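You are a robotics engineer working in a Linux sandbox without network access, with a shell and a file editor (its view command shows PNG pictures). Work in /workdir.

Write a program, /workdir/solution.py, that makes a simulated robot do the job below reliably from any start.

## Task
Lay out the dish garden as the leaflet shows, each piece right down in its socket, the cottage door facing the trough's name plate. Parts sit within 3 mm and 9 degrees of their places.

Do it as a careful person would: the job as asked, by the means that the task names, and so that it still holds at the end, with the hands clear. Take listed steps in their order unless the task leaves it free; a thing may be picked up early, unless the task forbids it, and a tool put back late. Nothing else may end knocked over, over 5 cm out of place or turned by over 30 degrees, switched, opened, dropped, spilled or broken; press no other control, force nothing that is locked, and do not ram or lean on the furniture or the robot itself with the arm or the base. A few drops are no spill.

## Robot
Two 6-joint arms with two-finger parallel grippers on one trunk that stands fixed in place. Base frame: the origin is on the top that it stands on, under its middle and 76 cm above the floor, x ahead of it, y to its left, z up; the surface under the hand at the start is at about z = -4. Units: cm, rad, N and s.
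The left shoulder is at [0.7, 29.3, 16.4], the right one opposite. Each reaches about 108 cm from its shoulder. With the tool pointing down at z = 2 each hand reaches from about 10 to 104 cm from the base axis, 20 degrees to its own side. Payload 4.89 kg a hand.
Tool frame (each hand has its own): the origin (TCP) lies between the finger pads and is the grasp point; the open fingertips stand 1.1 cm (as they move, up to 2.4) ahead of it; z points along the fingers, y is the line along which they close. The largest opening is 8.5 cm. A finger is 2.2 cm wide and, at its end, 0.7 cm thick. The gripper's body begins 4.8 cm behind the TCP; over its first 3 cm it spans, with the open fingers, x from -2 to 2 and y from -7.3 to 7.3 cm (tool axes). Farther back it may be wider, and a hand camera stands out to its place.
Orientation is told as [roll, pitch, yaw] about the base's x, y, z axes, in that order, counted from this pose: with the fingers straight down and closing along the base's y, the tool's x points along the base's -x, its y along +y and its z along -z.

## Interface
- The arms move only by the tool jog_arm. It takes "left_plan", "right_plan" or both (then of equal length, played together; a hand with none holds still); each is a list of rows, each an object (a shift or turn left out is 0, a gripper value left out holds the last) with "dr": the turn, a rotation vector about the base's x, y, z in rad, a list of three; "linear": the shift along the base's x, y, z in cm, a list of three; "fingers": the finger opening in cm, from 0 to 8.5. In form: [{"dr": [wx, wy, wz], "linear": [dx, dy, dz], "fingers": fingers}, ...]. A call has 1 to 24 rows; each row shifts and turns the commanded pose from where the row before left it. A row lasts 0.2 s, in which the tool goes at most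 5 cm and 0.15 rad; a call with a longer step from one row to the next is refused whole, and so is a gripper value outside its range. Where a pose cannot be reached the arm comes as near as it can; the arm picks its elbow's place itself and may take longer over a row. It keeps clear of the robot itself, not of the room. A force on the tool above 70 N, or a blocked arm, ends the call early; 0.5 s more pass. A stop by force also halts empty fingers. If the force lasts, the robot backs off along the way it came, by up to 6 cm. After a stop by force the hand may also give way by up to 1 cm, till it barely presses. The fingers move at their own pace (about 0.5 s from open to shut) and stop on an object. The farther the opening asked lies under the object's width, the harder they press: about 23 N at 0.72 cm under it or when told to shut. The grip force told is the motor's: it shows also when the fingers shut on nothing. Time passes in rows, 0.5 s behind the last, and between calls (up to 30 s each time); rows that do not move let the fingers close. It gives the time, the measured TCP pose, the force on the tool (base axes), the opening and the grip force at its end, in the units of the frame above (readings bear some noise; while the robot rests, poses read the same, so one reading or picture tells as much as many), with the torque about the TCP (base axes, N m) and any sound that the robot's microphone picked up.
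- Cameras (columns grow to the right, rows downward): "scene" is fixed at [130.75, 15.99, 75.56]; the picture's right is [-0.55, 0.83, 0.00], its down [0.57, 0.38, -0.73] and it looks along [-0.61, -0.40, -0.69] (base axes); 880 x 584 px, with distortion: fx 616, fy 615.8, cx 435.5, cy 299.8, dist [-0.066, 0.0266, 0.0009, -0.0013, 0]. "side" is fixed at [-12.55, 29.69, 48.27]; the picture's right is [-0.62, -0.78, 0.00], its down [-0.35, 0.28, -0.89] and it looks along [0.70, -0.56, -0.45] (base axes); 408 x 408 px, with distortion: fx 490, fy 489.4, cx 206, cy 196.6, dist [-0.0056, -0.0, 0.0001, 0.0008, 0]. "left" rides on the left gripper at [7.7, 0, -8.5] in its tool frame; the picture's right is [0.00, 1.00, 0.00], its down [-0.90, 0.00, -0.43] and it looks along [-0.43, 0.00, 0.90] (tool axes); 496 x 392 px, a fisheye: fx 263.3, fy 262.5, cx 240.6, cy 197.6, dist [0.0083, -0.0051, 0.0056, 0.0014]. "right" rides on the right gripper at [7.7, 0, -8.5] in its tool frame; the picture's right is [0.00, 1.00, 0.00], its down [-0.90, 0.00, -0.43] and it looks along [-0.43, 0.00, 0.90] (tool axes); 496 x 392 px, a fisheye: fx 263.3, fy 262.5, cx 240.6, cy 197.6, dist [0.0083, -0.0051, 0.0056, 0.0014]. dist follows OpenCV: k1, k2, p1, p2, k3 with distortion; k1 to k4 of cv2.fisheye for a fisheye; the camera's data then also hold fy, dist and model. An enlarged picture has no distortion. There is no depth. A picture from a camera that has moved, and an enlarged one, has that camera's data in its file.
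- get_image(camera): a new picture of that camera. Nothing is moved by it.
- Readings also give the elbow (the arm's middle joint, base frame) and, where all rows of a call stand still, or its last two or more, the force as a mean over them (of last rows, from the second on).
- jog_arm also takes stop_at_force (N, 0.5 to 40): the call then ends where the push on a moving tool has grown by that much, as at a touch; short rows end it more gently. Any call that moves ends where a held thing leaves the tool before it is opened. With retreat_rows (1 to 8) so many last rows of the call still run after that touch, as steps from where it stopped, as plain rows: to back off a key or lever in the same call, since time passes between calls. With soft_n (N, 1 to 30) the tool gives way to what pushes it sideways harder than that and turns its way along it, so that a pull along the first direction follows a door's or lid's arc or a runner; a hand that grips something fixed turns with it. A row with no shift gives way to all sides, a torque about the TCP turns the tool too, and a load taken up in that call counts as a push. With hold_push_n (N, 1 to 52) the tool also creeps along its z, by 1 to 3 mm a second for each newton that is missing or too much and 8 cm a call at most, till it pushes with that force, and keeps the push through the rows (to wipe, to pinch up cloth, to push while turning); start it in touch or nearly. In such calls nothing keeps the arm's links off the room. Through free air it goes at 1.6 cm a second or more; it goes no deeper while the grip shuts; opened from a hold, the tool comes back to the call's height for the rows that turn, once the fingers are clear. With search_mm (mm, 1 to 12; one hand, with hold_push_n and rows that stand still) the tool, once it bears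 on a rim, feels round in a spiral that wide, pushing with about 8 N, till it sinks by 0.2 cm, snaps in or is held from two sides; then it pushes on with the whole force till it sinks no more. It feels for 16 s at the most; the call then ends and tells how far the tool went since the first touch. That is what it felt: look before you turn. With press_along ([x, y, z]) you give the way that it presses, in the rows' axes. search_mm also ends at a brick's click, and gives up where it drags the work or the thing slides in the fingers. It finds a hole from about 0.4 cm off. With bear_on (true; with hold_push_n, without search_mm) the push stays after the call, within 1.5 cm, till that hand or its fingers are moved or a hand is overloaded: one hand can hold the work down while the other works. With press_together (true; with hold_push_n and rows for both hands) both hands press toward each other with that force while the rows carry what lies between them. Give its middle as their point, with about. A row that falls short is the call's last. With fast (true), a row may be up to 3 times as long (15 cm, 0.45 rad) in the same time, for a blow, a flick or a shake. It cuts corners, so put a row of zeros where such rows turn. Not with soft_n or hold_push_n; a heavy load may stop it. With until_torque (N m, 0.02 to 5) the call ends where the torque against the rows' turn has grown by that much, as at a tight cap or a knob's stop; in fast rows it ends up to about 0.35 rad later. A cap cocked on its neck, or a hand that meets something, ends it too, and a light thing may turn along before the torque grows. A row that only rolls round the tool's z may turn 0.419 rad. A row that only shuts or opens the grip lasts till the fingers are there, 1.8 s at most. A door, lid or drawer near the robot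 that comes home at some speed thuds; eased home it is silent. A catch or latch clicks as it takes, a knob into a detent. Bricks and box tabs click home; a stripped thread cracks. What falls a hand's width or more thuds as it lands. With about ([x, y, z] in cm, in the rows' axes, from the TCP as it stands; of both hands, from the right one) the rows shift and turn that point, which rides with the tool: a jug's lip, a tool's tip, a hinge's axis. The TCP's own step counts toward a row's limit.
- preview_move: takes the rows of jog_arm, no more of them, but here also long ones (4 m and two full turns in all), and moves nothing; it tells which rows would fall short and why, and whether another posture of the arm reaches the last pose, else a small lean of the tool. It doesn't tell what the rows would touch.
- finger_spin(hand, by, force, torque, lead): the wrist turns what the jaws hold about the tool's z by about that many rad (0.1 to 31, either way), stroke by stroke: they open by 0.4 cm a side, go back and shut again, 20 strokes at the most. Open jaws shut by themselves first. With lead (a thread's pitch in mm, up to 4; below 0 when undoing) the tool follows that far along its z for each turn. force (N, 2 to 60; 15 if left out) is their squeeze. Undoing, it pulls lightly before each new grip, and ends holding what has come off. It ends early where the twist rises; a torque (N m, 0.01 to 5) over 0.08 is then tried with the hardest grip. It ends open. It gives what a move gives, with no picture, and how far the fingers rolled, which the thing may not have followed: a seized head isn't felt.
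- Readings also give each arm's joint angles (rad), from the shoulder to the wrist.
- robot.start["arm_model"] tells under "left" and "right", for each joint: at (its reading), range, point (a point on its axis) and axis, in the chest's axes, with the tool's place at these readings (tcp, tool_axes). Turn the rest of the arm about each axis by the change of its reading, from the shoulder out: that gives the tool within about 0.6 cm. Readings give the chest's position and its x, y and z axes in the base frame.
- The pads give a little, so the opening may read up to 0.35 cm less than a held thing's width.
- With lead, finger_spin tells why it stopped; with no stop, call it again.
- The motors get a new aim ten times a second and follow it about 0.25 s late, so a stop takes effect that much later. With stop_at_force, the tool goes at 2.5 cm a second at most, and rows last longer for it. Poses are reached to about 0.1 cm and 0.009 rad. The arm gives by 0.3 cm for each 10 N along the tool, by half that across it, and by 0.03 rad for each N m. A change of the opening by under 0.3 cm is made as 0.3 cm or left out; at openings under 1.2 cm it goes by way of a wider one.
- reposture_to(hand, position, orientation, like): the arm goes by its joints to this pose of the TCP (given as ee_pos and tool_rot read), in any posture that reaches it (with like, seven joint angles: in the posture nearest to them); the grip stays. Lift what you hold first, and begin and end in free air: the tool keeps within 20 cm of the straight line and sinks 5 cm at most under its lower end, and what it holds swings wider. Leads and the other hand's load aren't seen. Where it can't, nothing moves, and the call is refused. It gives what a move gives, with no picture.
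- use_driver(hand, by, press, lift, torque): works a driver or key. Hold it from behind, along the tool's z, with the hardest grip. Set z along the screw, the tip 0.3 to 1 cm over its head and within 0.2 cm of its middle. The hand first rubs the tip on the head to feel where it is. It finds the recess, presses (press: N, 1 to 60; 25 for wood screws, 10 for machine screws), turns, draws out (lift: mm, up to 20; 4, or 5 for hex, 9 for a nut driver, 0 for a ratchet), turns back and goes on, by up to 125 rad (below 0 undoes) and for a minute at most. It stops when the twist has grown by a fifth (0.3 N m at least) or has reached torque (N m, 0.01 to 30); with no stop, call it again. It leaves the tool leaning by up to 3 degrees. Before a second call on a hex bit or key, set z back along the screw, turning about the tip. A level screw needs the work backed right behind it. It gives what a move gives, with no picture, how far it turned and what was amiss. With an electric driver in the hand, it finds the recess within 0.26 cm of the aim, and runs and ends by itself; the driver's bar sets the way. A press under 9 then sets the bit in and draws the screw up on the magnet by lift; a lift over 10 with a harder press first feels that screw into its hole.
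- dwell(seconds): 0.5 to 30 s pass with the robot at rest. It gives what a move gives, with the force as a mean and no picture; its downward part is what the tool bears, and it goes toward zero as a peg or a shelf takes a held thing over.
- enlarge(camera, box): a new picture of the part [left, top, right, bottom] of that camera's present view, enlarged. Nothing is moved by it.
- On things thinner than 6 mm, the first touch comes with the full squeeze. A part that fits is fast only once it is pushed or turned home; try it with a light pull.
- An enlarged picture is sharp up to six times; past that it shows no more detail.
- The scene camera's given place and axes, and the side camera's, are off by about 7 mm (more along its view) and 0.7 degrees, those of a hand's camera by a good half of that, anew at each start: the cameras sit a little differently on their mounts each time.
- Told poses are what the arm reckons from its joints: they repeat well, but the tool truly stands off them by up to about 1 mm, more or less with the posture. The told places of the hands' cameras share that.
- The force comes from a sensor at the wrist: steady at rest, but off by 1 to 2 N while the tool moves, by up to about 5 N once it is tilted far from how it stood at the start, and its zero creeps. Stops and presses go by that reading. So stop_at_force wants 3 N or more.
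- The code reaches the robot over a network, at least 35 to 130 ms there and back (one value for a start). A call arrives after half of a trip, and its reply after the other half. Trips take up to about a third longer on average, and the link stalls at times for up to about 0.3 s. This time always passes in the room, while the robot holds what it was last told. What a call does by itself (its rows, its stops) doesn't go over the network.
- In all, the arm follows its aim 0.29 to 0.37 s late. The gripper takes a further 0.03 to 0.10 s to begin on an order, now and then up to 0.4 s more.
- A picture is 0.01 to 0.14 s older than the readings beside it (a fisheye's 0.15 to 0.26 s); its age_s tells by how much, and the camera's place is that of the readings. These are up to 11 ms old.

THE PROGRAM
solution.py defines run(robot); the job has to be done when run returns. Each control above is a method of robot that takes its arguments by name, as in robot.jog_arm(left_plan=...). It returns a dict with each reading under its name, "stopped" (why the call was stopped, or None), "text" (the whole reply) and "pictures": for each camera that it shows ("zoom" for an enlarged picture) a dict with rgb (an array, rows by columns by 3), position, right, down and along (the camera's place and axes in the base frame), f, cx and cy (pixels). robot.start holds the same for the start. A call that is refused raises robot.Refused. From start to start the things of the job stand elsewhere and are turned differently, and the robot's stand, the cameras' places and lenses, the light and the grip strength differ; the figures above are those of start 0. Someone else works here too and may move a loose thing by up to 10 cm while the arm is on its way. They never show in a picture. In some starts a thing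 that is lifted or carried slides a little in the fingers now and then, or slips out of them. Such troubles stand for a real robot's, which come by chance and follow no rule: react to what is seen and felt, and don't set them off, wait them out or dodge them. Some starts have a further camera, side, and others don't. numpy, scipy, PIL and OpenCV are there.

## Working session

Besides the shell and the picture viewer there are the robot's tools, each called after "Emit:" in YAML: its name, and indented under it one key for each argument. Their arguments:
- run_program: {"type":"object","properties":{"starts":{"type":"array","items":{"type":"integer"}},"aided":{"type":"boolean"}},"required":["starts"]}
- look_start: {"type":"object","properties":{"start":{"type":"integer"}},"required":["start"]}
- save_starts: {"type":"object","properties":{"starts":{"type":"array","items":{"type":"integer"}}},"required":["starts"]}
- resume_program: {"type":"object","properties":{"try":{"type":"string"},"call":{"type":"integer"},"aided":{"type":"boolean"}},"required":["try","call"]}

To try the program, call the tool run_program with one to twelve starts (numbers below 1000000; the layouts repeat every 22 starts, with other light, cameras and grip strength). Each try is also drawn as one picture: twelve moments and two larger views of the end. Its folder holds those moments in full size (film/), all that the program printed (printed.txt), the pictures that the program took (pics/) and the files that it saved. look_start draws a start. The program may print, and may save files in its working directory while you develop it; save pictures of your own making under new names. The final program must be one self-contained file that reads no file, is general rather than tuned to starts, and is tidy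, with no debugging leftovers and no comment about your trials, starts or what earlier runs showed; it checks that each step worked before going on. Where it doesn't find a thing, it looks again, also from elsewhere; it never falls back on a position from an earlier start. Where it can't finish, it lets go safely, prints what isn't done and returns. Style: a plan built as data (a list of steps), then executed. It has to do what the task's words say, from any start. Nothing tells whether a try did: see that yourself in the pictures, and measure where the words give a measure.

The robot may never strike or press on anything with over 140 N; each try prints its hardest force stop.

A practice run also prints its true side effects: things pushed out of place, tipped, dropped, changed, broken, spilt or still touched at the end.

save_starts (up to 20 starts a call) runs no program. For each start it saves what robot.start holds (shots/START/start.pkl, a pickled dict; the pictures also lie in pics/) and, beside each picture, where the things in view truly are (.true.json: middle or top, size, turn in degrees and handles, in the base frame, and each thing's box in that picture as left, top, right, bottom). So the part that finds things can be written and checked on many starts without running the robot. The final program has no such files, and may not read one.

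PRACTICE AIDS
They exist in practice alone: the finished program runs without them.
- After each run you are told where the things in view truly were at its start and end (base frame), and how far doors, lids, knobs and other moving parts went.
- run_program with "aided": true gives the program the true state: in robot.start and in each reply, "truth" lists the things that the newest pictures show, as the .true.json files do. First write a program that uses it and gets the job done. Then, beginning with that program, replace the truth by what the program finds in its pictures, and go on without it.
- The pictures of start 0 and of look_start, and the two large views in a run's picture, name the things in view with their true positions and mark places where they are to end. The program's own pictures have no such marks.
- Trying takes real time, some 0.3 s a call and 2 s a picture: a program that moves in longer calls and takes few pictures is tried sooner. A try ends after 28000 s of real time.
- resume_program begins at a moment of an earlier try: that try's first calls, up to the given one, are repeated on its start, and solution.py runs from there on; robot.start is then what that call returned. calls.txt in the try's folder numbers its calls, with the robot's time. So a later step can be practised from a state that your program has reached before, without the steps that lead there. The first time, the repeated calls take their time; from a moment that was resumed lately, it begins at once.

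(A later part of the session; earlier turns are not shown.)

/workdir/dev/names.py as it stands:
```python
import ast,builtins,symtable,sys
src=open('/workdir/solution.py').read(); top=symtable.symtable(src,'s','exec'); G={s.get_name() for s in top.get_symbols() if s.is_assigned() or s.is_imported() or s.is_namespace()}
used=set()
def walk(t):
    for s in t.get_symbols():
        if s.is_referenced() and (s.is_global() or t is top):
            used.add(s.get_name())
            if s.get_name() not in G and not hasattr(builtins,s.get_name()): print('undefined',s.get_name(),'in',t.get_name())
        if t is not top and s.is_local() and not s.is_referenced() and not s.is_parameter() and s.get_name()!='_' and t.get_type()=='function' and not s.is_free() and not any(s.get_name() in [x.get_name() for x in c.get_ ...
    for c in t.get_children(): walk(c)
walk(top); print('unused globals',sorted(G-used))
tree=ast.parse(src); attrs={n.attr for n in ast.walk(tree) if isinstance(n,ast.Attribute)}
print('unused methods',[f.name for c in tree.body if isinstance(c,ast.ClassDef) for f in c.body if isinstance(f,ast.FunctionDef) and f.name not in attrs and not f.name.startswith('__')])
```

```bash
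cd /workdir; ls; ls src snap; wc -l src/*.py; cat build.py
```

```text
__pycache__
build.py
dev
pics
runs
shots
snap
solution.py
src
start0
v
snap:
old_m_job.py
src_01
src_02
src_03
src_04
src_05
src_06
src_07
src_08

src:
a_geometry.py
b_arm.py
c_space.py
d_paints.py
e_shapes.py
f_sight.py
g_kit.py
h_bench.py
i_finding.py
j_moves.py
k_rig.py
l_plan.py
m_scout.py
n_job.py
   144 src/a_geometry.py
   120 src/b_arm.py
   204 src/c_space.py
    52 src/d_paints.py
    88 src/e_shapes.py
   344 src/f_sight.py
   181 src/g_kit.py
   178 src/h_bench.py
   206 src/i_finding.py
   244 src/j_moves.py
   113 src/k_rig.py
    24 src/l_plan.py
   209 src/m_scout.py
   305 src/n_job.py
  2412 total
import glob,sys,re
src='\n\n'.join(open(f).read() for f in sorted(glob.glob('/workdir/src/[a-z]_*.py')))
if 'final' in sys.argv: src=''.join(l for l in src.splitlines(True) if '#DBG' not in l)
else: src+=open('/workdir/dev/tail.py').read()
open('/workdir/solution.py','w').write(src); compile(src,'solution.py','exec'); print(len(src.splitlines()),'lines')
```

```bash
cd /workdir; cp -r src snap/src_09; python build.py final; python dev/names.py; sed -n 1,620p solution.py
```

```text
2420 lines
unused local angles lathe
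unused local enters cast
unused local leaves cast
unused local heights distance
unused local outside sketch
unused local middle fit_about
unused local balls holds_of
unused local paint ring_parts
unused local grown ring_parts
unused local zs ring_parts
unused local a ring_parts
unused local b ring_parts
unused local signs shape_of
unused local rough ring_match
unused local board calibrate
unused local frame residuals
unused local mounts residuals
unused local size __init__
unused local shape _reach
unused local offsets stage_spots
unused local x look_round
unused local y look_round
unused local view look_over_table
unused local x look_over_table
unused local spots make_room
unused globals ['TROUGH_TOP', 'run']
unused methods []
"""Lays out the dish garden as its leaflet shows, with two arms and their cameras.

Lengths are in cm and angles in rad. A pose is a 4 x 4 matrix in the base frame.
"""
from collections import namedtuple
from contextlib import suppress
from copy import copy
from dataclasses import dataclass, field, replace
from functools import cached_property, lru_cache
from itertools import islice

import cv2
import numpy as np
from scipy.optimize import least_squares
from scipy.spatial import ConvexHull
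from scipy.spatial.transform import Rotation

cv2.setNumThreads(1)


class Setback(Exception):
    """Something did not go as it should; the message says what."""


# ---------------------------------------------------------------- poses and solids

X, Y, Z = np.eye(3)
DEG = np.pi / 180


def unit(v):
    v = np.asarray(v, float)
    return v / np.maximum(np.linalg.norm(v, axis=-1, keepdims=True), 1e-12)


def spin(vector):
    """Rotation matrices of rotation vectors."""
    return Rotation.from_rotvec(vector).as_matrix()


def turn_of(matrix):
    """Rotation vectors of rotation matrices."""
    return Rotation.from_matrix(matrix).as_rotvec()


def angle_between(a, b):
    return np.arccos(np.clip(np.sum(unit(a) * unit(b), axis=-1), -1, 1))


def swing(a, b):
    """The shortest rotation that takes direction a to direction b."""
    axis = np.cross(a, b)
    if np.linalg.norm(axis) < 1e-9:
        axis = np.cross(a, X if abs(a[0]) < 0.9 else Y)
    return spin(unit(axis) * angle_between(a, b))


def pose(at=(0, 0, 0), rotation=np.eye(3)):
    at, rotation = np.asarray(at, float), np.asarray(rotation, float)
    out = np.zeros(np.broadcast_shapes(at.shape[:-1], rotation.shape[:-2]) + (4, 4))
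    out[..., :3, :3], out[..., :3, 3], out[..., 3, 3] = rotation, at, 1
    return out


def inv(frame):
    back = np.swapaxes(frame[..., :3, :3], -1, -2)
    return pose(-(back @ frame[..., :3, 3:])[..., 0], back)


def carry(frame, points):
    """Points of a frame (or of a stack of frames) in the frame's parent."""
    points = np.asarray(points, float)
    if points.ndim == 1:
        return frame[..., :3, :3] @ points + frame[..., :3, 3]
    return points @ np.swapaxes(frame[..., :3, :3], -1, -2) + frame[..., None, :3, 3]


def shifted(frame, by):
    out = frame.copy()
    out[..., :3, 3] += by
    return out


def nudged(frame, twist):
    """The frame shifted by twist[:3] and turned about its origin by twist[3:], in parent axes."""
    return pose(frame[:3, 3] + twist[:3], spin(twist[3:]) @ frame[:3, :3])


def between(a, b, shares):
    """Poses on the straight way from a to b."""
    shares = np.asarray(shares, float)[:, None]
    turn = turn_of(b[:3, :3] @ a[:3, :3].T)
    return pose(a[:3, 3] + shares * (b[:3, 3] - a[:3, 3]), spin(shares * turn) @ a[:3, :3])


def apart(a, b):
    """Distance and angle between two poses."""
    return np.linalg.norm(a[:3, 3] - b[:3, 3]), np.linalg.norm(turn_of(a[:3, :3] @ b[:3, :3].T))


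def around(spot, radius):
    """Points that span a ball."""
    return spot + radius * unit([[i, j, k] for i in (-1, 0, 1) for j in (-1, 0, 1) for k in (-1, 0, 1)])


def direction(azimuth, elevation):
    return spin(azimuth * DEG * Z) @ spin(-elevation * DEG * Y) @ X


Solid = namedtuple("Solid", "frame half rounding")


def block(xs, ys, zs, frame=np.eye(4)):
    low, high = np.array([xs, ys, zs], float).T
    return Solid(frame @ pose((low + high) / 2), (high - low) / 2, 0.0)


def drum(radius, zs, at=(0, 0)):
    middle = pose([*at, (zs[0] + zs[1]) / 2])
    return Solid(middle, np.array([radius, radius, (zs[1] - zs[0]) / 2]), radius)


def placed(solids, frame):
    return [solid._replace(frame=frame @ solid.frame) for solid in solids]


def distance_to(solids, points, within=6.0):
    """Signed distance from each point to the nearest solid, capped at `within`."""
    flat = points.reshape(-1, 3).astype(np.float32)
    best = np.full(len(flat), within, np.float32)
    for frame, half, rounding in solids:
        extent = np.abs(frame[:3, :3]) @ half + within
        near = np.flatnonzero(np.abs(flat[:, 2] - frame[2, 3]) < extent[2])
        for axis in (1, 0):
            near = near[np.abs(flat[near, axis] - frame[axis, 3]) < extent[axis]]
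        if len(near):
            x, y, z = (np.abs((flat[near] - frame[:3, 3]) @ frame[:3, :3]) - half).T
            side = corner_distance(x + rounding, y + rounding) - rounding
            best[near] = np.minimum(best[near], corner_distance(side, z))
    return best.reshape(points.shape[:-1])


def corner_distance(a, b):
    return np.hypot(np.maximum(a, 0), np.maximum(b, 0)) + np.minimum(np.maximum(a, b), 0)


# ---------------------------------------------------------------- the arms and hands

SIDES = ("right", "left")
MIRROR = {"right": np.eye(4), "left": np.diag([1.0, -1, 1, 1])}
TOOL_DOWN = np.diag([-1.0, 1, -1])
SHOULDER = np.array([6.0, -42.0, 16.41])
UPPER_ARM, FOREARM, WRIST_OFFSET, WRIST_LINK, HAND_LENGTH = 42.5, 39.2, 13.4, 10.0, 24.2
JOINT_LOW = np.array([-1.2, -1.0, 0.10, -1.05, 0.40, -3.02])
JOINT_HIGH = np.array([1.7, 1.80, 2.768, 4.60, 2.74, 3.02])
JOINT_WEIGHT = np.array([70.0, 70, 45, 25, 25, 9])
CAMERA_IN_TOOL = pose([7.686, 0, -8.472], spin(-0.4449 * Y) @ spin(np.pi / 2 * Z))
WIDEST = 8.5


def link_frames(q):
    """Frames of turret, upper arm, forearm, wrist and tool of the right arm at joints q (n x 6)."""
    pan, lift, elbow, pitch, lean, roll = np.atleast_2d(q).T[..., None]
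    turret = pose(SHOULDER, spin(pan * Z))
    upper = turret @ pose(rotation=spin(lift * Y))
    fore = upper @ pose([0, 0, UPPER_ARM], spin(elbow * Y))
    wrist = fore @ pose([0, WRIST_OFFSET, FOREARM], spin(-pitch * Y))
    flange = wrist @ pose([WRIST_LINK, 0, 0], spin((np.pi / 2 - lean) * X) @ spin(-roll * Z))
    return turret, upper, fore, wrist, flange @ pose([0, 0, -HAND_LENGTH], TOOL_DOWN)


def tool_at(side, q):
    return MIRROR[side] @ link_frames(q)[-1] @ MIRROR[side]


def joints_for(side, tools):
    """Joints that put the tool at these poses with the elbow up, and which poses are in reach."""
    tools = MIRROR[side] @ np.reshape(tools, (-1, 4, 4)) @ MIRROR[side]
    axes = tools[:, :3, :3] @ TOOL_DOWN
    x, y, z = (tools[:, :3, 3] + HAND_LENGTH * axes[:, :, 2] - SHOULDER).T
    out = np.sqrt(np.maximum(x * x + y * y - WRIST_OFFSET ** 2, 0))
    pan = np.arctan2(y, x) - np.arctan2(WRIST_OFFSET, out)
    axes = spin(-pan[:, None] * Z) @ axes
    lean = np.arccos(np.clip(-axes[:, 1, 2], -1, 1))
    slope = np.arctan2(axes[:, 0, 2], axes[:, 2, 2])
    roll = -np.arctan2(axes[:, 1, 0], axes[:, 1, 1])
    r, z = out - WRIST_LINK * np.cos(slope), z + WRIST_LINK * np.sin(slope)
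    bend = (r * r + z * z - UPPER_ARM ** 2 - FOREARM ** 2) / (2 * UPPER_ARM * FOREARM)
    elbow = np.arccos(np.clip(bend, -1, 1))
    lift = np.arctan2(r, z) - np.arctan2(FOREARM * np.sin(elbow), UPPER_ARM + FOREARM * np.cos(elbow))
    q = np.stack([pan, lift, elbow, lift + elbow - slope, lean, roll], axis=1)
    return q, (out > 8) & np.all((q > JOINT_LOW) & (q < JOINT_HIGH), axis=1)


def chain(a, b, count):
    """Balls (x, y, z, radius) in a row."""
    return np.linspace(a, b, count)


LINK_BALLS = (
    chain([0, 0, -10, 7], [0, 0, 1.5, 6.5], 3),
    np.vstack([chain([0, 8, 0, 6.2], [0, 16, 0, 6.2], 3), chain([0, 13.8, 7, 5.8], [0, 13.8, 36, 5.6], 7),
               chain([0, 8, 42.5, 6.2], [0, 16, 42.5, 6.2], 3)]),
    np.vstack([chain([0, 1.6, 0.9, 5.8], [0, 0.7, 9, 5.5], 4), chain([0, 0.7, 13, 6.1], [0, 0.4, 39.2, 6.1], 8),
               chain([0, 3, 39.2, 4.3], [0, 6, 39.2, 4.3], 2)]),
    np.vstack([chain([-2.8, 0, 0, 4.4], [6, 0, 0, 4.2], 4), [[0, -4, 0, 4.2]]]),
    chain([0, 0, -26.2, 4.4], [0, 0, -12.5, 4.1], 6),
)
BODY_BALLS = np.vstack([
    chain([0, -2.1, -7.4, 2.3], [0, 2.1, -7.4, 2.3], 3), [[0, 0, -6.3, 2.1]],
    [[x, y, -10.6, 1.5] for x, y in 2.5 * np.c_[np.cos(np.arange(8) * np.pi / 4), np.sin(np.arange(8) * np.pi / 4)]],
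    [[-4.8, y, z, 1.35] for y in (-0.95, 0.95) for z in (-9.1, -11.3)],
    [[x, y, z, 1.0] for y in (-0.75, 0.75) for x, z in ((8.3, -8.9), (9.3, -10.3), (7.1, -9.5), (7.8, -11.1))],
    [[5.3, 0, -11.6, 1.2]],
])


def fingertip(opening):
    """How far the fingertips stand ahead of the TCP."""
    return np.sqrt(5.75 ** 2 - (opening / 2 - 0.57) ** 2) - 3.3


def finger_balls(opening):
    """Both fingers as balls: small ones along the edges of the pads, larger ones for the linkage."""
    face, tip = opening / 2, fingertip(opening)
    edge = [(x, tip - 0.1) for x in (-1.0, -0.5, 0, 0.5, 1.0)]
    edge += [(x, tip - back) for x in (-1.0, 1.0) for back in (0.7, 1.4, 2.2, 3.0, 3.7)]
    balls = [[x, face + y, z, 0.1] for x, z in edge for y in (0.1, 0.6)]
    balls += [[x, face + 1.0, tip - back, 0.4] for x in (-0.4, 0.4) for back in (1.0, 1.8, 2.6, 3.4)]
    for x in (-0.85, 0.85):
        balls += chain([x, face + 0.75, tip - 4.5, 0.75], [1.4 * x, 1.4, -7.6, 0.8], 4).tolist()
        balls += chain([x, face + 2.55, tip - 5.1, 0.8], [x, 6.0, -6.9 - 0.2 * opening, 0.85], 4).tolist()
    balls = np.array(balls)
    return np.vstack([balls, balls * [1, -1, 1, 1]])


def hand_balls(opening):
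    return np.vstack([finger_balls(opening), BODY_BALLS])


def coarse_hand_balls(opening):
    """A few balls that enclose the hand, for travel."""
    face, tip = opening / 2, fingertip(opening)
    finger = np.array([[0, face + 0.6, tip - 0.9, 1.5], [0, face + 0.6, tip - 2.8, 1.5],
                       [0, face + 1.7, tip - 4.9, 2.1], [0, 5.0, -7.3, 2.7]])
    body = [[0, 0, -7.8, 3.6], [-4.5, 0, -10.2, 3.0], [8.1, 0, -9.9, 2.4]]
    return np.vstack([finger, finger * [1, -1, 1, 1], body])


def arm_balls(side, q, extra=np.zeros((0, 4))):
    """Centres (n x balls x 3) and radii of an arm, followed by further balls that ride on the tool."""
    frames = link_frames(q)
    parts = [carry(MIRROR[side] @ frame, balls[:, :3]) for frame, balls in zip(frames, LINK_BALLS)]
    parts.append(carry(MIRROR[side] @ frames[-1] @ MIRROR[side], extra[:, :3]))
    return np.concatenate(parts, axis=1), np.concatenate([balls[:, 3] for balls in LINK_BALLS + (extra,)])


LINK_START = np.cumsum([0] + [len(balls) for balls in LINK_BALLS])
MAST = [block((-2, 2), (-2, 2), (0, 120)), block((-5, 6), (-5, 5), (0, 13))]


def ball_gaps(centres, radii, others, other_radii):
    """Smallest gap between two sets of balls, for each of n postures."""
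    square = (np.sum(centres ** 2, -1)[..., None] + np.sum(others ** 2, -1)[..., None, :]
              - 2 * centres @ np.swapaxes(others, -1, -2))
    return (np.sqrt(np.maximum(square, 0)) - radii[:, None] - other_radii).min(axis=(-1, -2))


# ---------------------------------------------------------------- the room and ways through it

# The trough's frame has its origin under the trough's middle at z = 0, and its y points to the name plate.
# The trough and its board can slide; the room's frame is where the trough's frame is first seen.
TABLE_Z, BOARD_Z, MOSS_Z = -4.0, -2.8, 0.6
TABLE_X, TABLE_Y = (-58.4, 32.1), (-37.0, 43.4)
BOARD_X, BOARD_Y = (-52.2, 26.5), (-15.9, 15.9)
TROUGH_X, TROUGH_Y, TROUGH_TOP = (-13.9, 13.9), (-9.4, 9.4), 1.0
FURNITURE = {
    "wall": block((-230, 170), (-70, -37.0), (-80, 200)),
    "low shelf": block((-49.4, 42), (-70, -15.33), (54.2, 150)),
    "high shelf": block((-230, -48.8), (-70, -15.53), (66.8, 150)),
    "bracket": block((-2.5, 2.5), (-6, 20.9), (0, 14), pose([-85.35, -34.73, 53.65], spin(0.5 * X))),
    "robot's table": block((-140, -60.7), (-35, 120), (-80, 0)),
    "things behind the robot": block((-140, -91), (-35, 120), (0, 28)),
    "counter": block((34.5, 100), (-40, 26), (-80, 10.7)),
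    "things on the counter": block((37, 100), (-40, 30), (5, 17)),
    "leaflet": block((-33.3, 8.8), (0, 30.5), (0, 8), pose([0, -15.9, -4], spin(2.085 * X))),
    "leaflet stand": block((-33.3, 8.8), (-37, -23.6), (-4, 9)),
}
CLUTTER_TOP = 3.6
CLUTTER = block(TABLE_X, TABLE_Y, (-80, CLUTTER_TOP))
OVER_TABLE = block((TABLE_X[0] + 2, TABLE_X[1] - 2), (TABLE_Y[0], TABLE_Y[1] - 4), (-80, 20))
# The right elbow passes under the wall bracket only folded and swung toward the wall.
ELBOW_GATE = np.array([
    [-0.25, -0.60, 2.70, 2.75, 1.2, 0], [-0.52, -0.40, 2.76, 3.30, 1.0, 0], [-0.63, -0.29, 2.76, 3.75, 1.0, 0],
    [-0.65, -0.20, 2.76, 3.85, 1.0, 0], [-0.56, -0.11, 2.76, 3.85, 1.0, 0], [-0.30, 0.00, 2.70, 3.70, 1.0, 0],
    [0.15, 0.08, 2.35, 2.75, 1.3, 0],
])
RESTS = {"right": np.array([0.9, 0.4, 0.7, 1.6, 1.57, 0]), "left": np.array([-0.6, -0.2, 2.0, 1.8, 1.57, 0])}
RAISING = np.array([0, -0.5, -0.5, -1, 0, 0])
MARGIN, ARM_MARGIN = 0.7, 3.0


class Space:
    """Knows what stands where, and finds joint paths that keep clear of it."""

    def __init__(self):
        self.room, self.trough = np.eye(4), np.eye(4)
        self.postures = {}
        self.riding = {side: coarse_hand_balls(WIDEST) for side in SIDES}
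        self.loaded = None
        self.fixtures, self.clutter, self.tall = FURNITURE, CLUTTER, []
        self.random = np.random.default_rng(0)

    def furniture(self):
        return placed(self.fixtures.values(), self.room) + MAST

    def link_room(self, side, q, count=LINK_START[4]):
        """Room to spare between an arm's first `count` balls and all that stands about, and between hand and arm."""
        centres, radii = arm_balls(side, q, self.riding[side])
        first, hand, own = LINK_START[1], LINK_START[4] + 2, LINK_START[2] + 9
        solids = self.furniture() + placed([self.clutter], self.room) + self.tall
        gaps = distance_to(solids, centres[:, first:count], 5.0 + radii.max()) - radii[first:count]
        to_itself = ball_gaps(centres[:, hand:], radii[hand:], centres[:, :own], radii[:own])
        return np.minimum(gaps.min(1) - MARGIN, to_itself - 2 * MARGIN)

    def mate_room(self, side, q, mate_posture):
        mate = mate_of(side)
        return ball_gaps(*arm_balls(side, q, self.riding[side]), *arm_balls(mate, mate_posture, self.riding[mate])) - ARM_MARGIN

    def working_room(self, side, q, count=LINK_START[4]):
        """Room to spare for an arm while the other one rests."""
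        return np.minimum(self.link_room(side, q, count), self.mate_room(side, q, RESTS[mate_of(side)]))

    def travel_room(self, side, q):
        """Room to spare for a whole arm, which travels above all that is on the table and keeps its load over it."""
        room = np.minimum(self.link_room(side, q, None), self.mate_room(side, q, self.postures[mate_of(side)]))
        if side == self.loaded:
            room = np.minimum(room, -distance_to(placed([OVER_TABLE], self.room), tool_at(side, q)[:, :3, 3]))
        return room

    def is_open(self, side, a, b, allowance=()):
        """Whether the straight joint move from a to b is clear.

        `allowance` lists (posture, lack) pairs: postures that are short of room already, from which
        the arm may move off as long as that gets no worse.
        """
        q = np.linspace(a, b, 2 + int(joint_distance(a, b) / 1.5))
        for part in (q[::5], q):
            room = self.travel_room(side, part)
            need = np.zeros(len(part))
            for posture, lack in allowance:
                need = np.minimum(need, lack - 0.1 + 0.04 * joint_distance(part, posture))
            if np.any(room < need) or np.any(wrist_reach(part) < 7):
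                return False
        return True

    def route(self, side, goal, effort=400):
        """Joint postures from the present one to the goal, joined by clear straight moves, or None."""
        start = self.postures[side]
        allowance = [(q, self.travel_room(side, q)[0]) for q in (start, goal)]
        allowance = [(q, lack) for q, lack in allowance if lack < 0]

        def is_open(a, b):
            return self.is_open(side, a, b, allowance)

        if is_open(start, goal):
            return [start, goal]
        path = self._swing_out(start, goal, is_open) or self._search(start, goal, is_open, effort)
        return path and self._shorten(path, is_open)

    @staticmethod
    def _swing_out(start, goal, is_open):
        """The shortest clear path of the usual shapes, which raise the hand and swing the turret out on their way."""
        paths = [[start, *(np.r_[max(q[0], pan), q[1:]] + rise * RAISING for q in start + np.outer(shares, goal - start)), goal]
                 for rise in (0, 0.05, 0.12, 0.25) for pan in (-2, *np.arange(0.15, 1, 0.1))
                 for shares in ([0.25], [0.5], [0.75], [0, 0.5], [0.25, 0.75], [0.5, 1], [0, 1])]
        lengths = [joint_distance(np.array(path[1:]), np.array(path[:-1])).sum() for path in paths]
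        for index in np.unique(np.round(lengths, 3), return_index=True)[1]:
            path = paths[index]
            if all(in_limits(q) and is_open(q, q) for q in path[1:-1]) and all(map(is_open, path, path[1:])):
                return path
        return None

    def _search(self, start, goal, is_open, effort):
        """Grows a tree of clear moves from each end until the two meet."""
        trees = [[start], [goal]], [[-1], [-1]]
        for attempt in range(effort):
            mine = attempt % 2
            aim = start + (goal - start) * self.random.uniform() + self.random.normal(size=6) * [.4, .25, .35, .5, .3, .3]
            aim = np.clip(aim, JOINT_LOW, JOINT_HIGH)
            for which in (mine, 1 - mine):
                nodes, parents = trees[0][which], trees[1][which]
                nearest = int(np.argmin(joint_distance(np.array(nodes), aim)))
                span = max(joint_distance(nodes[nearest], aim), 1e-6)
                reach = [share for share in (1.0, 12 / span, 4 / span) if share <= 1]
                tip = next((q for q in (nodes[nearest] + share * (aim - nodes[nearest]) for share in reach)
                            if is_open(nodes[nearest], q)), None)
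                if tip is None:
                    break
                nodes.append(tip)
                parents.append(nearest)
                if which != mine and np.allclose(tip, aim):
                    halves = [self._branch(trees[0][k], trees[1][k]) for k in (0, 1)]
                    return halves[0][::-1] + halves[1][1:]
                aim = tip
        return None

    @staticmethod
    def _branch(nodes, parents):
        branch, index = [], len(nodes) - 1
        while index >= 0:
            branch.append(nodes[index])
            index = parents[index]
        return branch

    @staticmethod
    def _shorten(path, is_open):
        short, index = [path[0]], 0
        while index < len(path) - 1:
            index = next(k for k in range(len(path) - 1, index, -1) if k == index + 1 or is_open(path[index], path[k]))
            short.append(path[index])
        return short


def mate_of(side):
    return SIDES[1 - SIDES.index(side)]


def joint_distance(a, b):
    """Roughly how far the arm's parts travel between two postures."""
    return np.linalg.norm((a - b) * JOINT_WEIGHT, axis=-1)


def in_limits(q):
    return bool(np.all((q > JOINT_LOW) & (q < JOINT_HIGH)))


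def wrist_reach(q):
    """How far the wrist stands out from the turret; near zero the turret's angle is undefined."""
    lift, bend = q[..., 1], q[..., 1] + q[..., 2]
    return UPPER_ARM * np.sin(lift) + FOREARM * np.sin(bend) + WRIST_LINK * np.cos(bend - q[..., 3])


def tool_attitudes(yaws, tilts, headings):
    """Tool axes for every yaw, with the fingers leaning by every tilt toward every heading."""
    leans = [np.zeros(3)] + [tilt * np.array([np.sin(h), -np.cos(h), 0]) for tilt in tilts for h in headings]
    return (spin(leans)[:, None] @ spin(np.outer(yaws, Z))[None] @ TOOL_DOWN).reshape(-1, 3, 3)


VIEW_ATTITUDES = tool_attitudes(np.arange(-165, 180, 30) * DEG, np.array([20, 40, 55]) * DEG, np.arange(0, 360, 45) * DEG)
VIEW_RAYS = unit([[np.tan(side), -np.tan(up), 1] for side in (-0.35, 0, 0.35) for up in (0.12, 0.42)])


def viewing_postures(space, side, target, direction, distance):
    """Clear postures in which the hand camera sees the target from about that direction, best first."""
    rays = carry(pose(rotation=CAMERA_IN_TOOL[:3, :3]), VIEW_RAYS)
    target_in_tool = CAMERA_IN_TOOL[:3, 3] + distance * rays
    axes = np.repeat(VIEW_ATTITUDES, len(rays), axis=0)
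    offsets = np.tile(target_in_tool, (len(VIEW_ATTITUDES), 1))
    tools = pose(target - (axes @ offsets[..., None])[..., 0], axes)
    q, reachable = joints_for(side, tools)
    eyes = carry(tools, CAMERA_IN_TOOL[:3, 3])
    miss = angle_between(eyes - target, direction)
    cost = miss + joint_distance(q, space.postures[side]) / 250
    order = np.flatnonzero(reachable & (miss < 0.6))
    order = order[np.argsort(cost[order])]
    for first in range(0, len(order), 40):
        batch = order[first:first + 40]
        for index in batch[space.working_room(side, q[batch], None) > 0.4]:
            sight = np.linspace(eyes[index], target, 16)[:-2]
            if distance_to(space.furniture(), sight).min() > 1.0:
                yield q[index]


# ---------------------------------------------------------------- colours

SHADE_FLOOR = 4.0
BOARD_COLOUR = np.array([5.09, 0.20, -0.36])
NEUTRAL = np.array([0.02, -0.08])
# Log brightness, redness and blueness of each paint once the board has its own colour, then how
# far its strength and its hue stray. What "leaves" look like is left open.
PAINTS = {
    "wood": (4.7, 0.25, -0.41, 0.075, 0.04), "leaves": (4.0, 0.0, -0.5, 1.0, 1.0),
    "moss": (4.3, -0.19, -0.96, 0.25, 0.10), "ring": (5.3, 0.10, -0.28, 0.08, 0.05),
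    "glaze": (4.5, -0.10, 0.05, 0.20, 0.15),
    "plaster": (5.1, 0.10, -0.20, 0.06, 0.03), "recess": (4.8, 0.11, -0.22, 0.05, 0.03),
    "white": (5.1, 0.11, -0.19, 0.07, 0.03), "stem": (4.8, 0.16, -0.24, 0.07, 0.025),
    "stone": (4.4, 0.09, -0.17, 0.065, 0.03), "slate": (4.2, 0.04, -0.17, 0.055, 0.03),
    "bore": (3.4, 0.07, -0.15, 0.08, 0.06), "blue": (4.25, -0.16, 0.29, 0.22, 0.12),
    "amber": (4.6, 0.26, -0.83, 0.16, 0.06), "panes": (4.3, 0.27, -0.85, 0.55, 0.08),
    "brick": (4.5, 0.79, -0.36, 0.11, 0.05), "flue": (3.65, 0.74, -0.28, 0.16, 0.06),
    "clay": (4.65, 0.64, -0.54, 0.10, 0.05), "red": (4.15, 1.42, -0.33, 0.40, 0.15),
    "yellow": (4.45, 0.30, -1.95, 0.75, 0.10), "timber": (4.0, 0.48, -0.47, 0.11, 0.055),
    "water": (3.1, -0.28, 0.17, 0.25, 0.10), "deck": (4.6, 0.41, -0.52, 0.09, 0.035),
    "rail": (4.2, 0.96, -0.47, 0.22, 0.16), "soil": (3.55, 0.52, -0.55, 0.14, 0.07),
    "straw": (4.45, 0.48, -1.13, 0.18, 0.05), "lime": (3.95, -0.47, -1.23, 0.17, 0.10),
    "pink": (4.25, 0.84, 0.15, 0.13, 0.11), "teal": (4.2, -0.84, -0.11, 0.24, 0.08),
}
PAINT_NAMES = list(PAINTS)
PAINT_TABLE = np.array(list(PAINTS.values()), np.float32)
WOOD, LEAVES, MOSS, NOTHING = 0, 1, 2, -1
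BRIGHTNESS_SPREAD = 0.5


def colours_of(rgb):
    """Log brightness, and how much more red and more blue there is than green."""
    red, green, blue = np.moveaxis(np.log(rgb + SHADE_FLOOR), -1, 0)
    return np.stack([(red + green + blue) / 3, red - green, blue - green], axis=-1)


def paint_density(colours, paints):
    """The density of these paints at these colours, and their highest density."""
    light, red, blue, strength, hue = np.moveaxis(PAINT_TABLE[paints], -1, 0)
    way = unit(np.stack([red, blue], axis=-1) - NEUTRAL).astype(np.float32)
    off_red, off_blue = colours[..., 1] - red, colours[..., 2] - blue
    square = (((colours[..., 0] - light) / BRIGHTNESS_SPREAD) ** 2
              + ((off_red * way[..., 0] + off_blue * way[..., 1]) / strength) ** 2
              + ((off_blue * way[..., 0] - off_red * way[..., 1]) / hue) ** 2)
    return np.exp(-square / 2) / (strength * hue), 1 / (strength * hue)


def likeness(colours, paints):
    """From 0 to 1, how sure it is that these colours are these paints rather than wood, moss or anything else."""
    density, peak = paint_density(colours, paints)
    rivals = sum(np.where(np.asarray(paints) == rival, 0, paint_density(colours, rival)[0]) for rival in (WOOD, MOSS))
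    return density / (density + rivals + 0.01 * peak)


# ---------------------------------------------------------------- shapes

Part = namedtuple("Part", "paint corners")


def lathe(paint, profile, at=(0, 0), sides=24):
    """A convex part turned about an upright axis; the profile lists (radius, z)."""
    angles = np.arange(sides) * 2 * np.pi / sides
    return Part(paint, np.array([[at[0] + r * np.cos(a), at[1] + r * np.sin(a), z] for r, z in profile for a in angles]))


def stack(paint, profile, at=(0, 0)):
    """A convex part through level rectangles; the profile lists (half length, half width, z)."""
    return Part(paint, np.array([[at[0] + i * x, at[1] + j * y, z] for x, y, z in profile for i in (-1, 1) for j in (-1, 1)]))


def cuboid(paint, xs, ys, zs):
    return Part(paint, np.array([[x, y, z] for x in xs for y in ys for z in zs], float))


def arch(paint, half_span, ys, zs, rise, segments=6):
    """A bowed beam along x, as a row of convex parts; zs are its bottom and top at the ends."""
    xs = np.linspace(-half_span, half_span, segments + 1)
    return [Part(paint, np.array([[x, y, z + rise * (1 - (x / half_span) ** 2)] for x in ends for y in ys for z in zs]))
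            for ends in zip(xs, xs[1:])]


class Shape:
    """A rigid thing made of painted convex parts, of which `mark` is the telltale paint.

    Nothing on a plain one can be mistaken for a piece.
    """

    def __init__(self, parts, mark=WOOD, plain=False):
        self.parts, self.mark, self.plain = parts, mark, plain
        self.corners = np.vstack([part.corners for part in parts])
        planes, ends, faces, first = [], [], [], 0
        for part in parts:
            hull = ConvexHull(part.corners)
            planes.append(hull.equations[np.unique(hull.equations.round(4) + 0.0, axis=0, return_index=True)[1]])
            face, corner = np.nonzero(hull.neighbors > np.arange(len(hull.neighbors))[:, None])
            pair = np.stack([hull.equations[face], hull.equations[hull.neighbors[face, corner]]], axis=1)
            bent = np.sum(pair[:, 0, :3] * pair[:, 1, :3], axis=1) < 0.9999
            ends.append(first + hull.simplices[face[:, None], (corner[:, None] + [1, 2]) % 3][bent])
            faces.append(pair[bent])
            first += len(part.corners)
        self.planes = np.vstack(planes).astype(np.float32)
        self.bounds = np.cumsum([0] + [len(group) for group in planes])
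        self.ends, self.faces = np.vstack(ends), np.vstack(faces)
        self.sharp = np.sum(self.faces[:, 0, :3] * self.faces[:, 1, :3], axis=1) < np.cos(0.45)
        self.paints = np.array([PAINT_NAMES.index(part.paint) for part in parts] + [NOTHING])
        self.middle = (self.corners.min(0) + self.corners.max(0)) / 2
        self.radius = np.linalg.norm(self.corners - self.middle, axis=1).max()

    def cast(self, origin, rays, swell=0.0):
        """How far each ray goes till it meets the shape, and the part that it meets (-1 for none)."""
        slope = self.planes[:, :3] @ rays.T.astype(np.float32)
        slope[slope == 0] = 1e-9
        reach = (swell - self.planes[:, 3] - self.planes[:, :3] @ origin).astype(np.float32)[:, None] / slope
        enters, leaves = np.where(slope < 0, reach, 0), np.where(slope > 0, reach, np.inf)
        spans = list(zip(self.bounds, self.bounds[1:]))
        enter = np.array([enters[a:b].max(0) for a, b in spans])
        enter[enter >= np.array([leaves[a:b].min(0) for a, b in spans])] = np.inf
        depth = enter.min(0)
        return depth, np.where(np.isfinite(depth), enter.argmin(0), -1)

    def normals(self, points, parts):
        """Outward normals at points on the surface of these parts."""
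        heights = points @ self.planes[:, :3].T + self.planes[:, 3]
        index = np.arange(len(self.planes))
        own = (index >= self.bounds[parts, None]) & (index < self.bounds[parts + 1, None])
        return self.planes[np.where(own, heights, -np.inf).argmax(1), :3]

    def distance(self, points):
        """About the signed distance of points from the shape; never more than the true one."""
        heights = self.planes[:, :3] @ points.reshape(-1, 3).T.astype(np.float32) + self.planes[:, 3:]
        nearest = np.min([heights[a:b].max(0) for a, b in zip(self.bounds, self.bounds[1:])], axis=0)
        return nearest.reshape(points.shape[:-1])

    def outline(self, eye, spacing):
        """Points on the creases and contours that face the eye, and the directions of their edges."""
        facing = self.faces[..., :3] @ eye + self.faces[..., 3] > 0
        ends = self.corners[self.ends[np.where(self.sharp, facing.any(1), facing[:, 0] != facing[:, 1])]]
        spans = ends[:, 1] - ends[:, 0]
        total = np.cumsum(np.linalg.norm(spans, axis=1))
        along = np.arange(spacing / 2, total[-1], spacing)
        which = np.searchsorted(total, along)
        return ends[which, 1] - (total[which] - along)[:, None] * unit(spans[which]), unit(spans[which])


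# ---------------------------------------------------------------- pictures and fitting shapes to them
```

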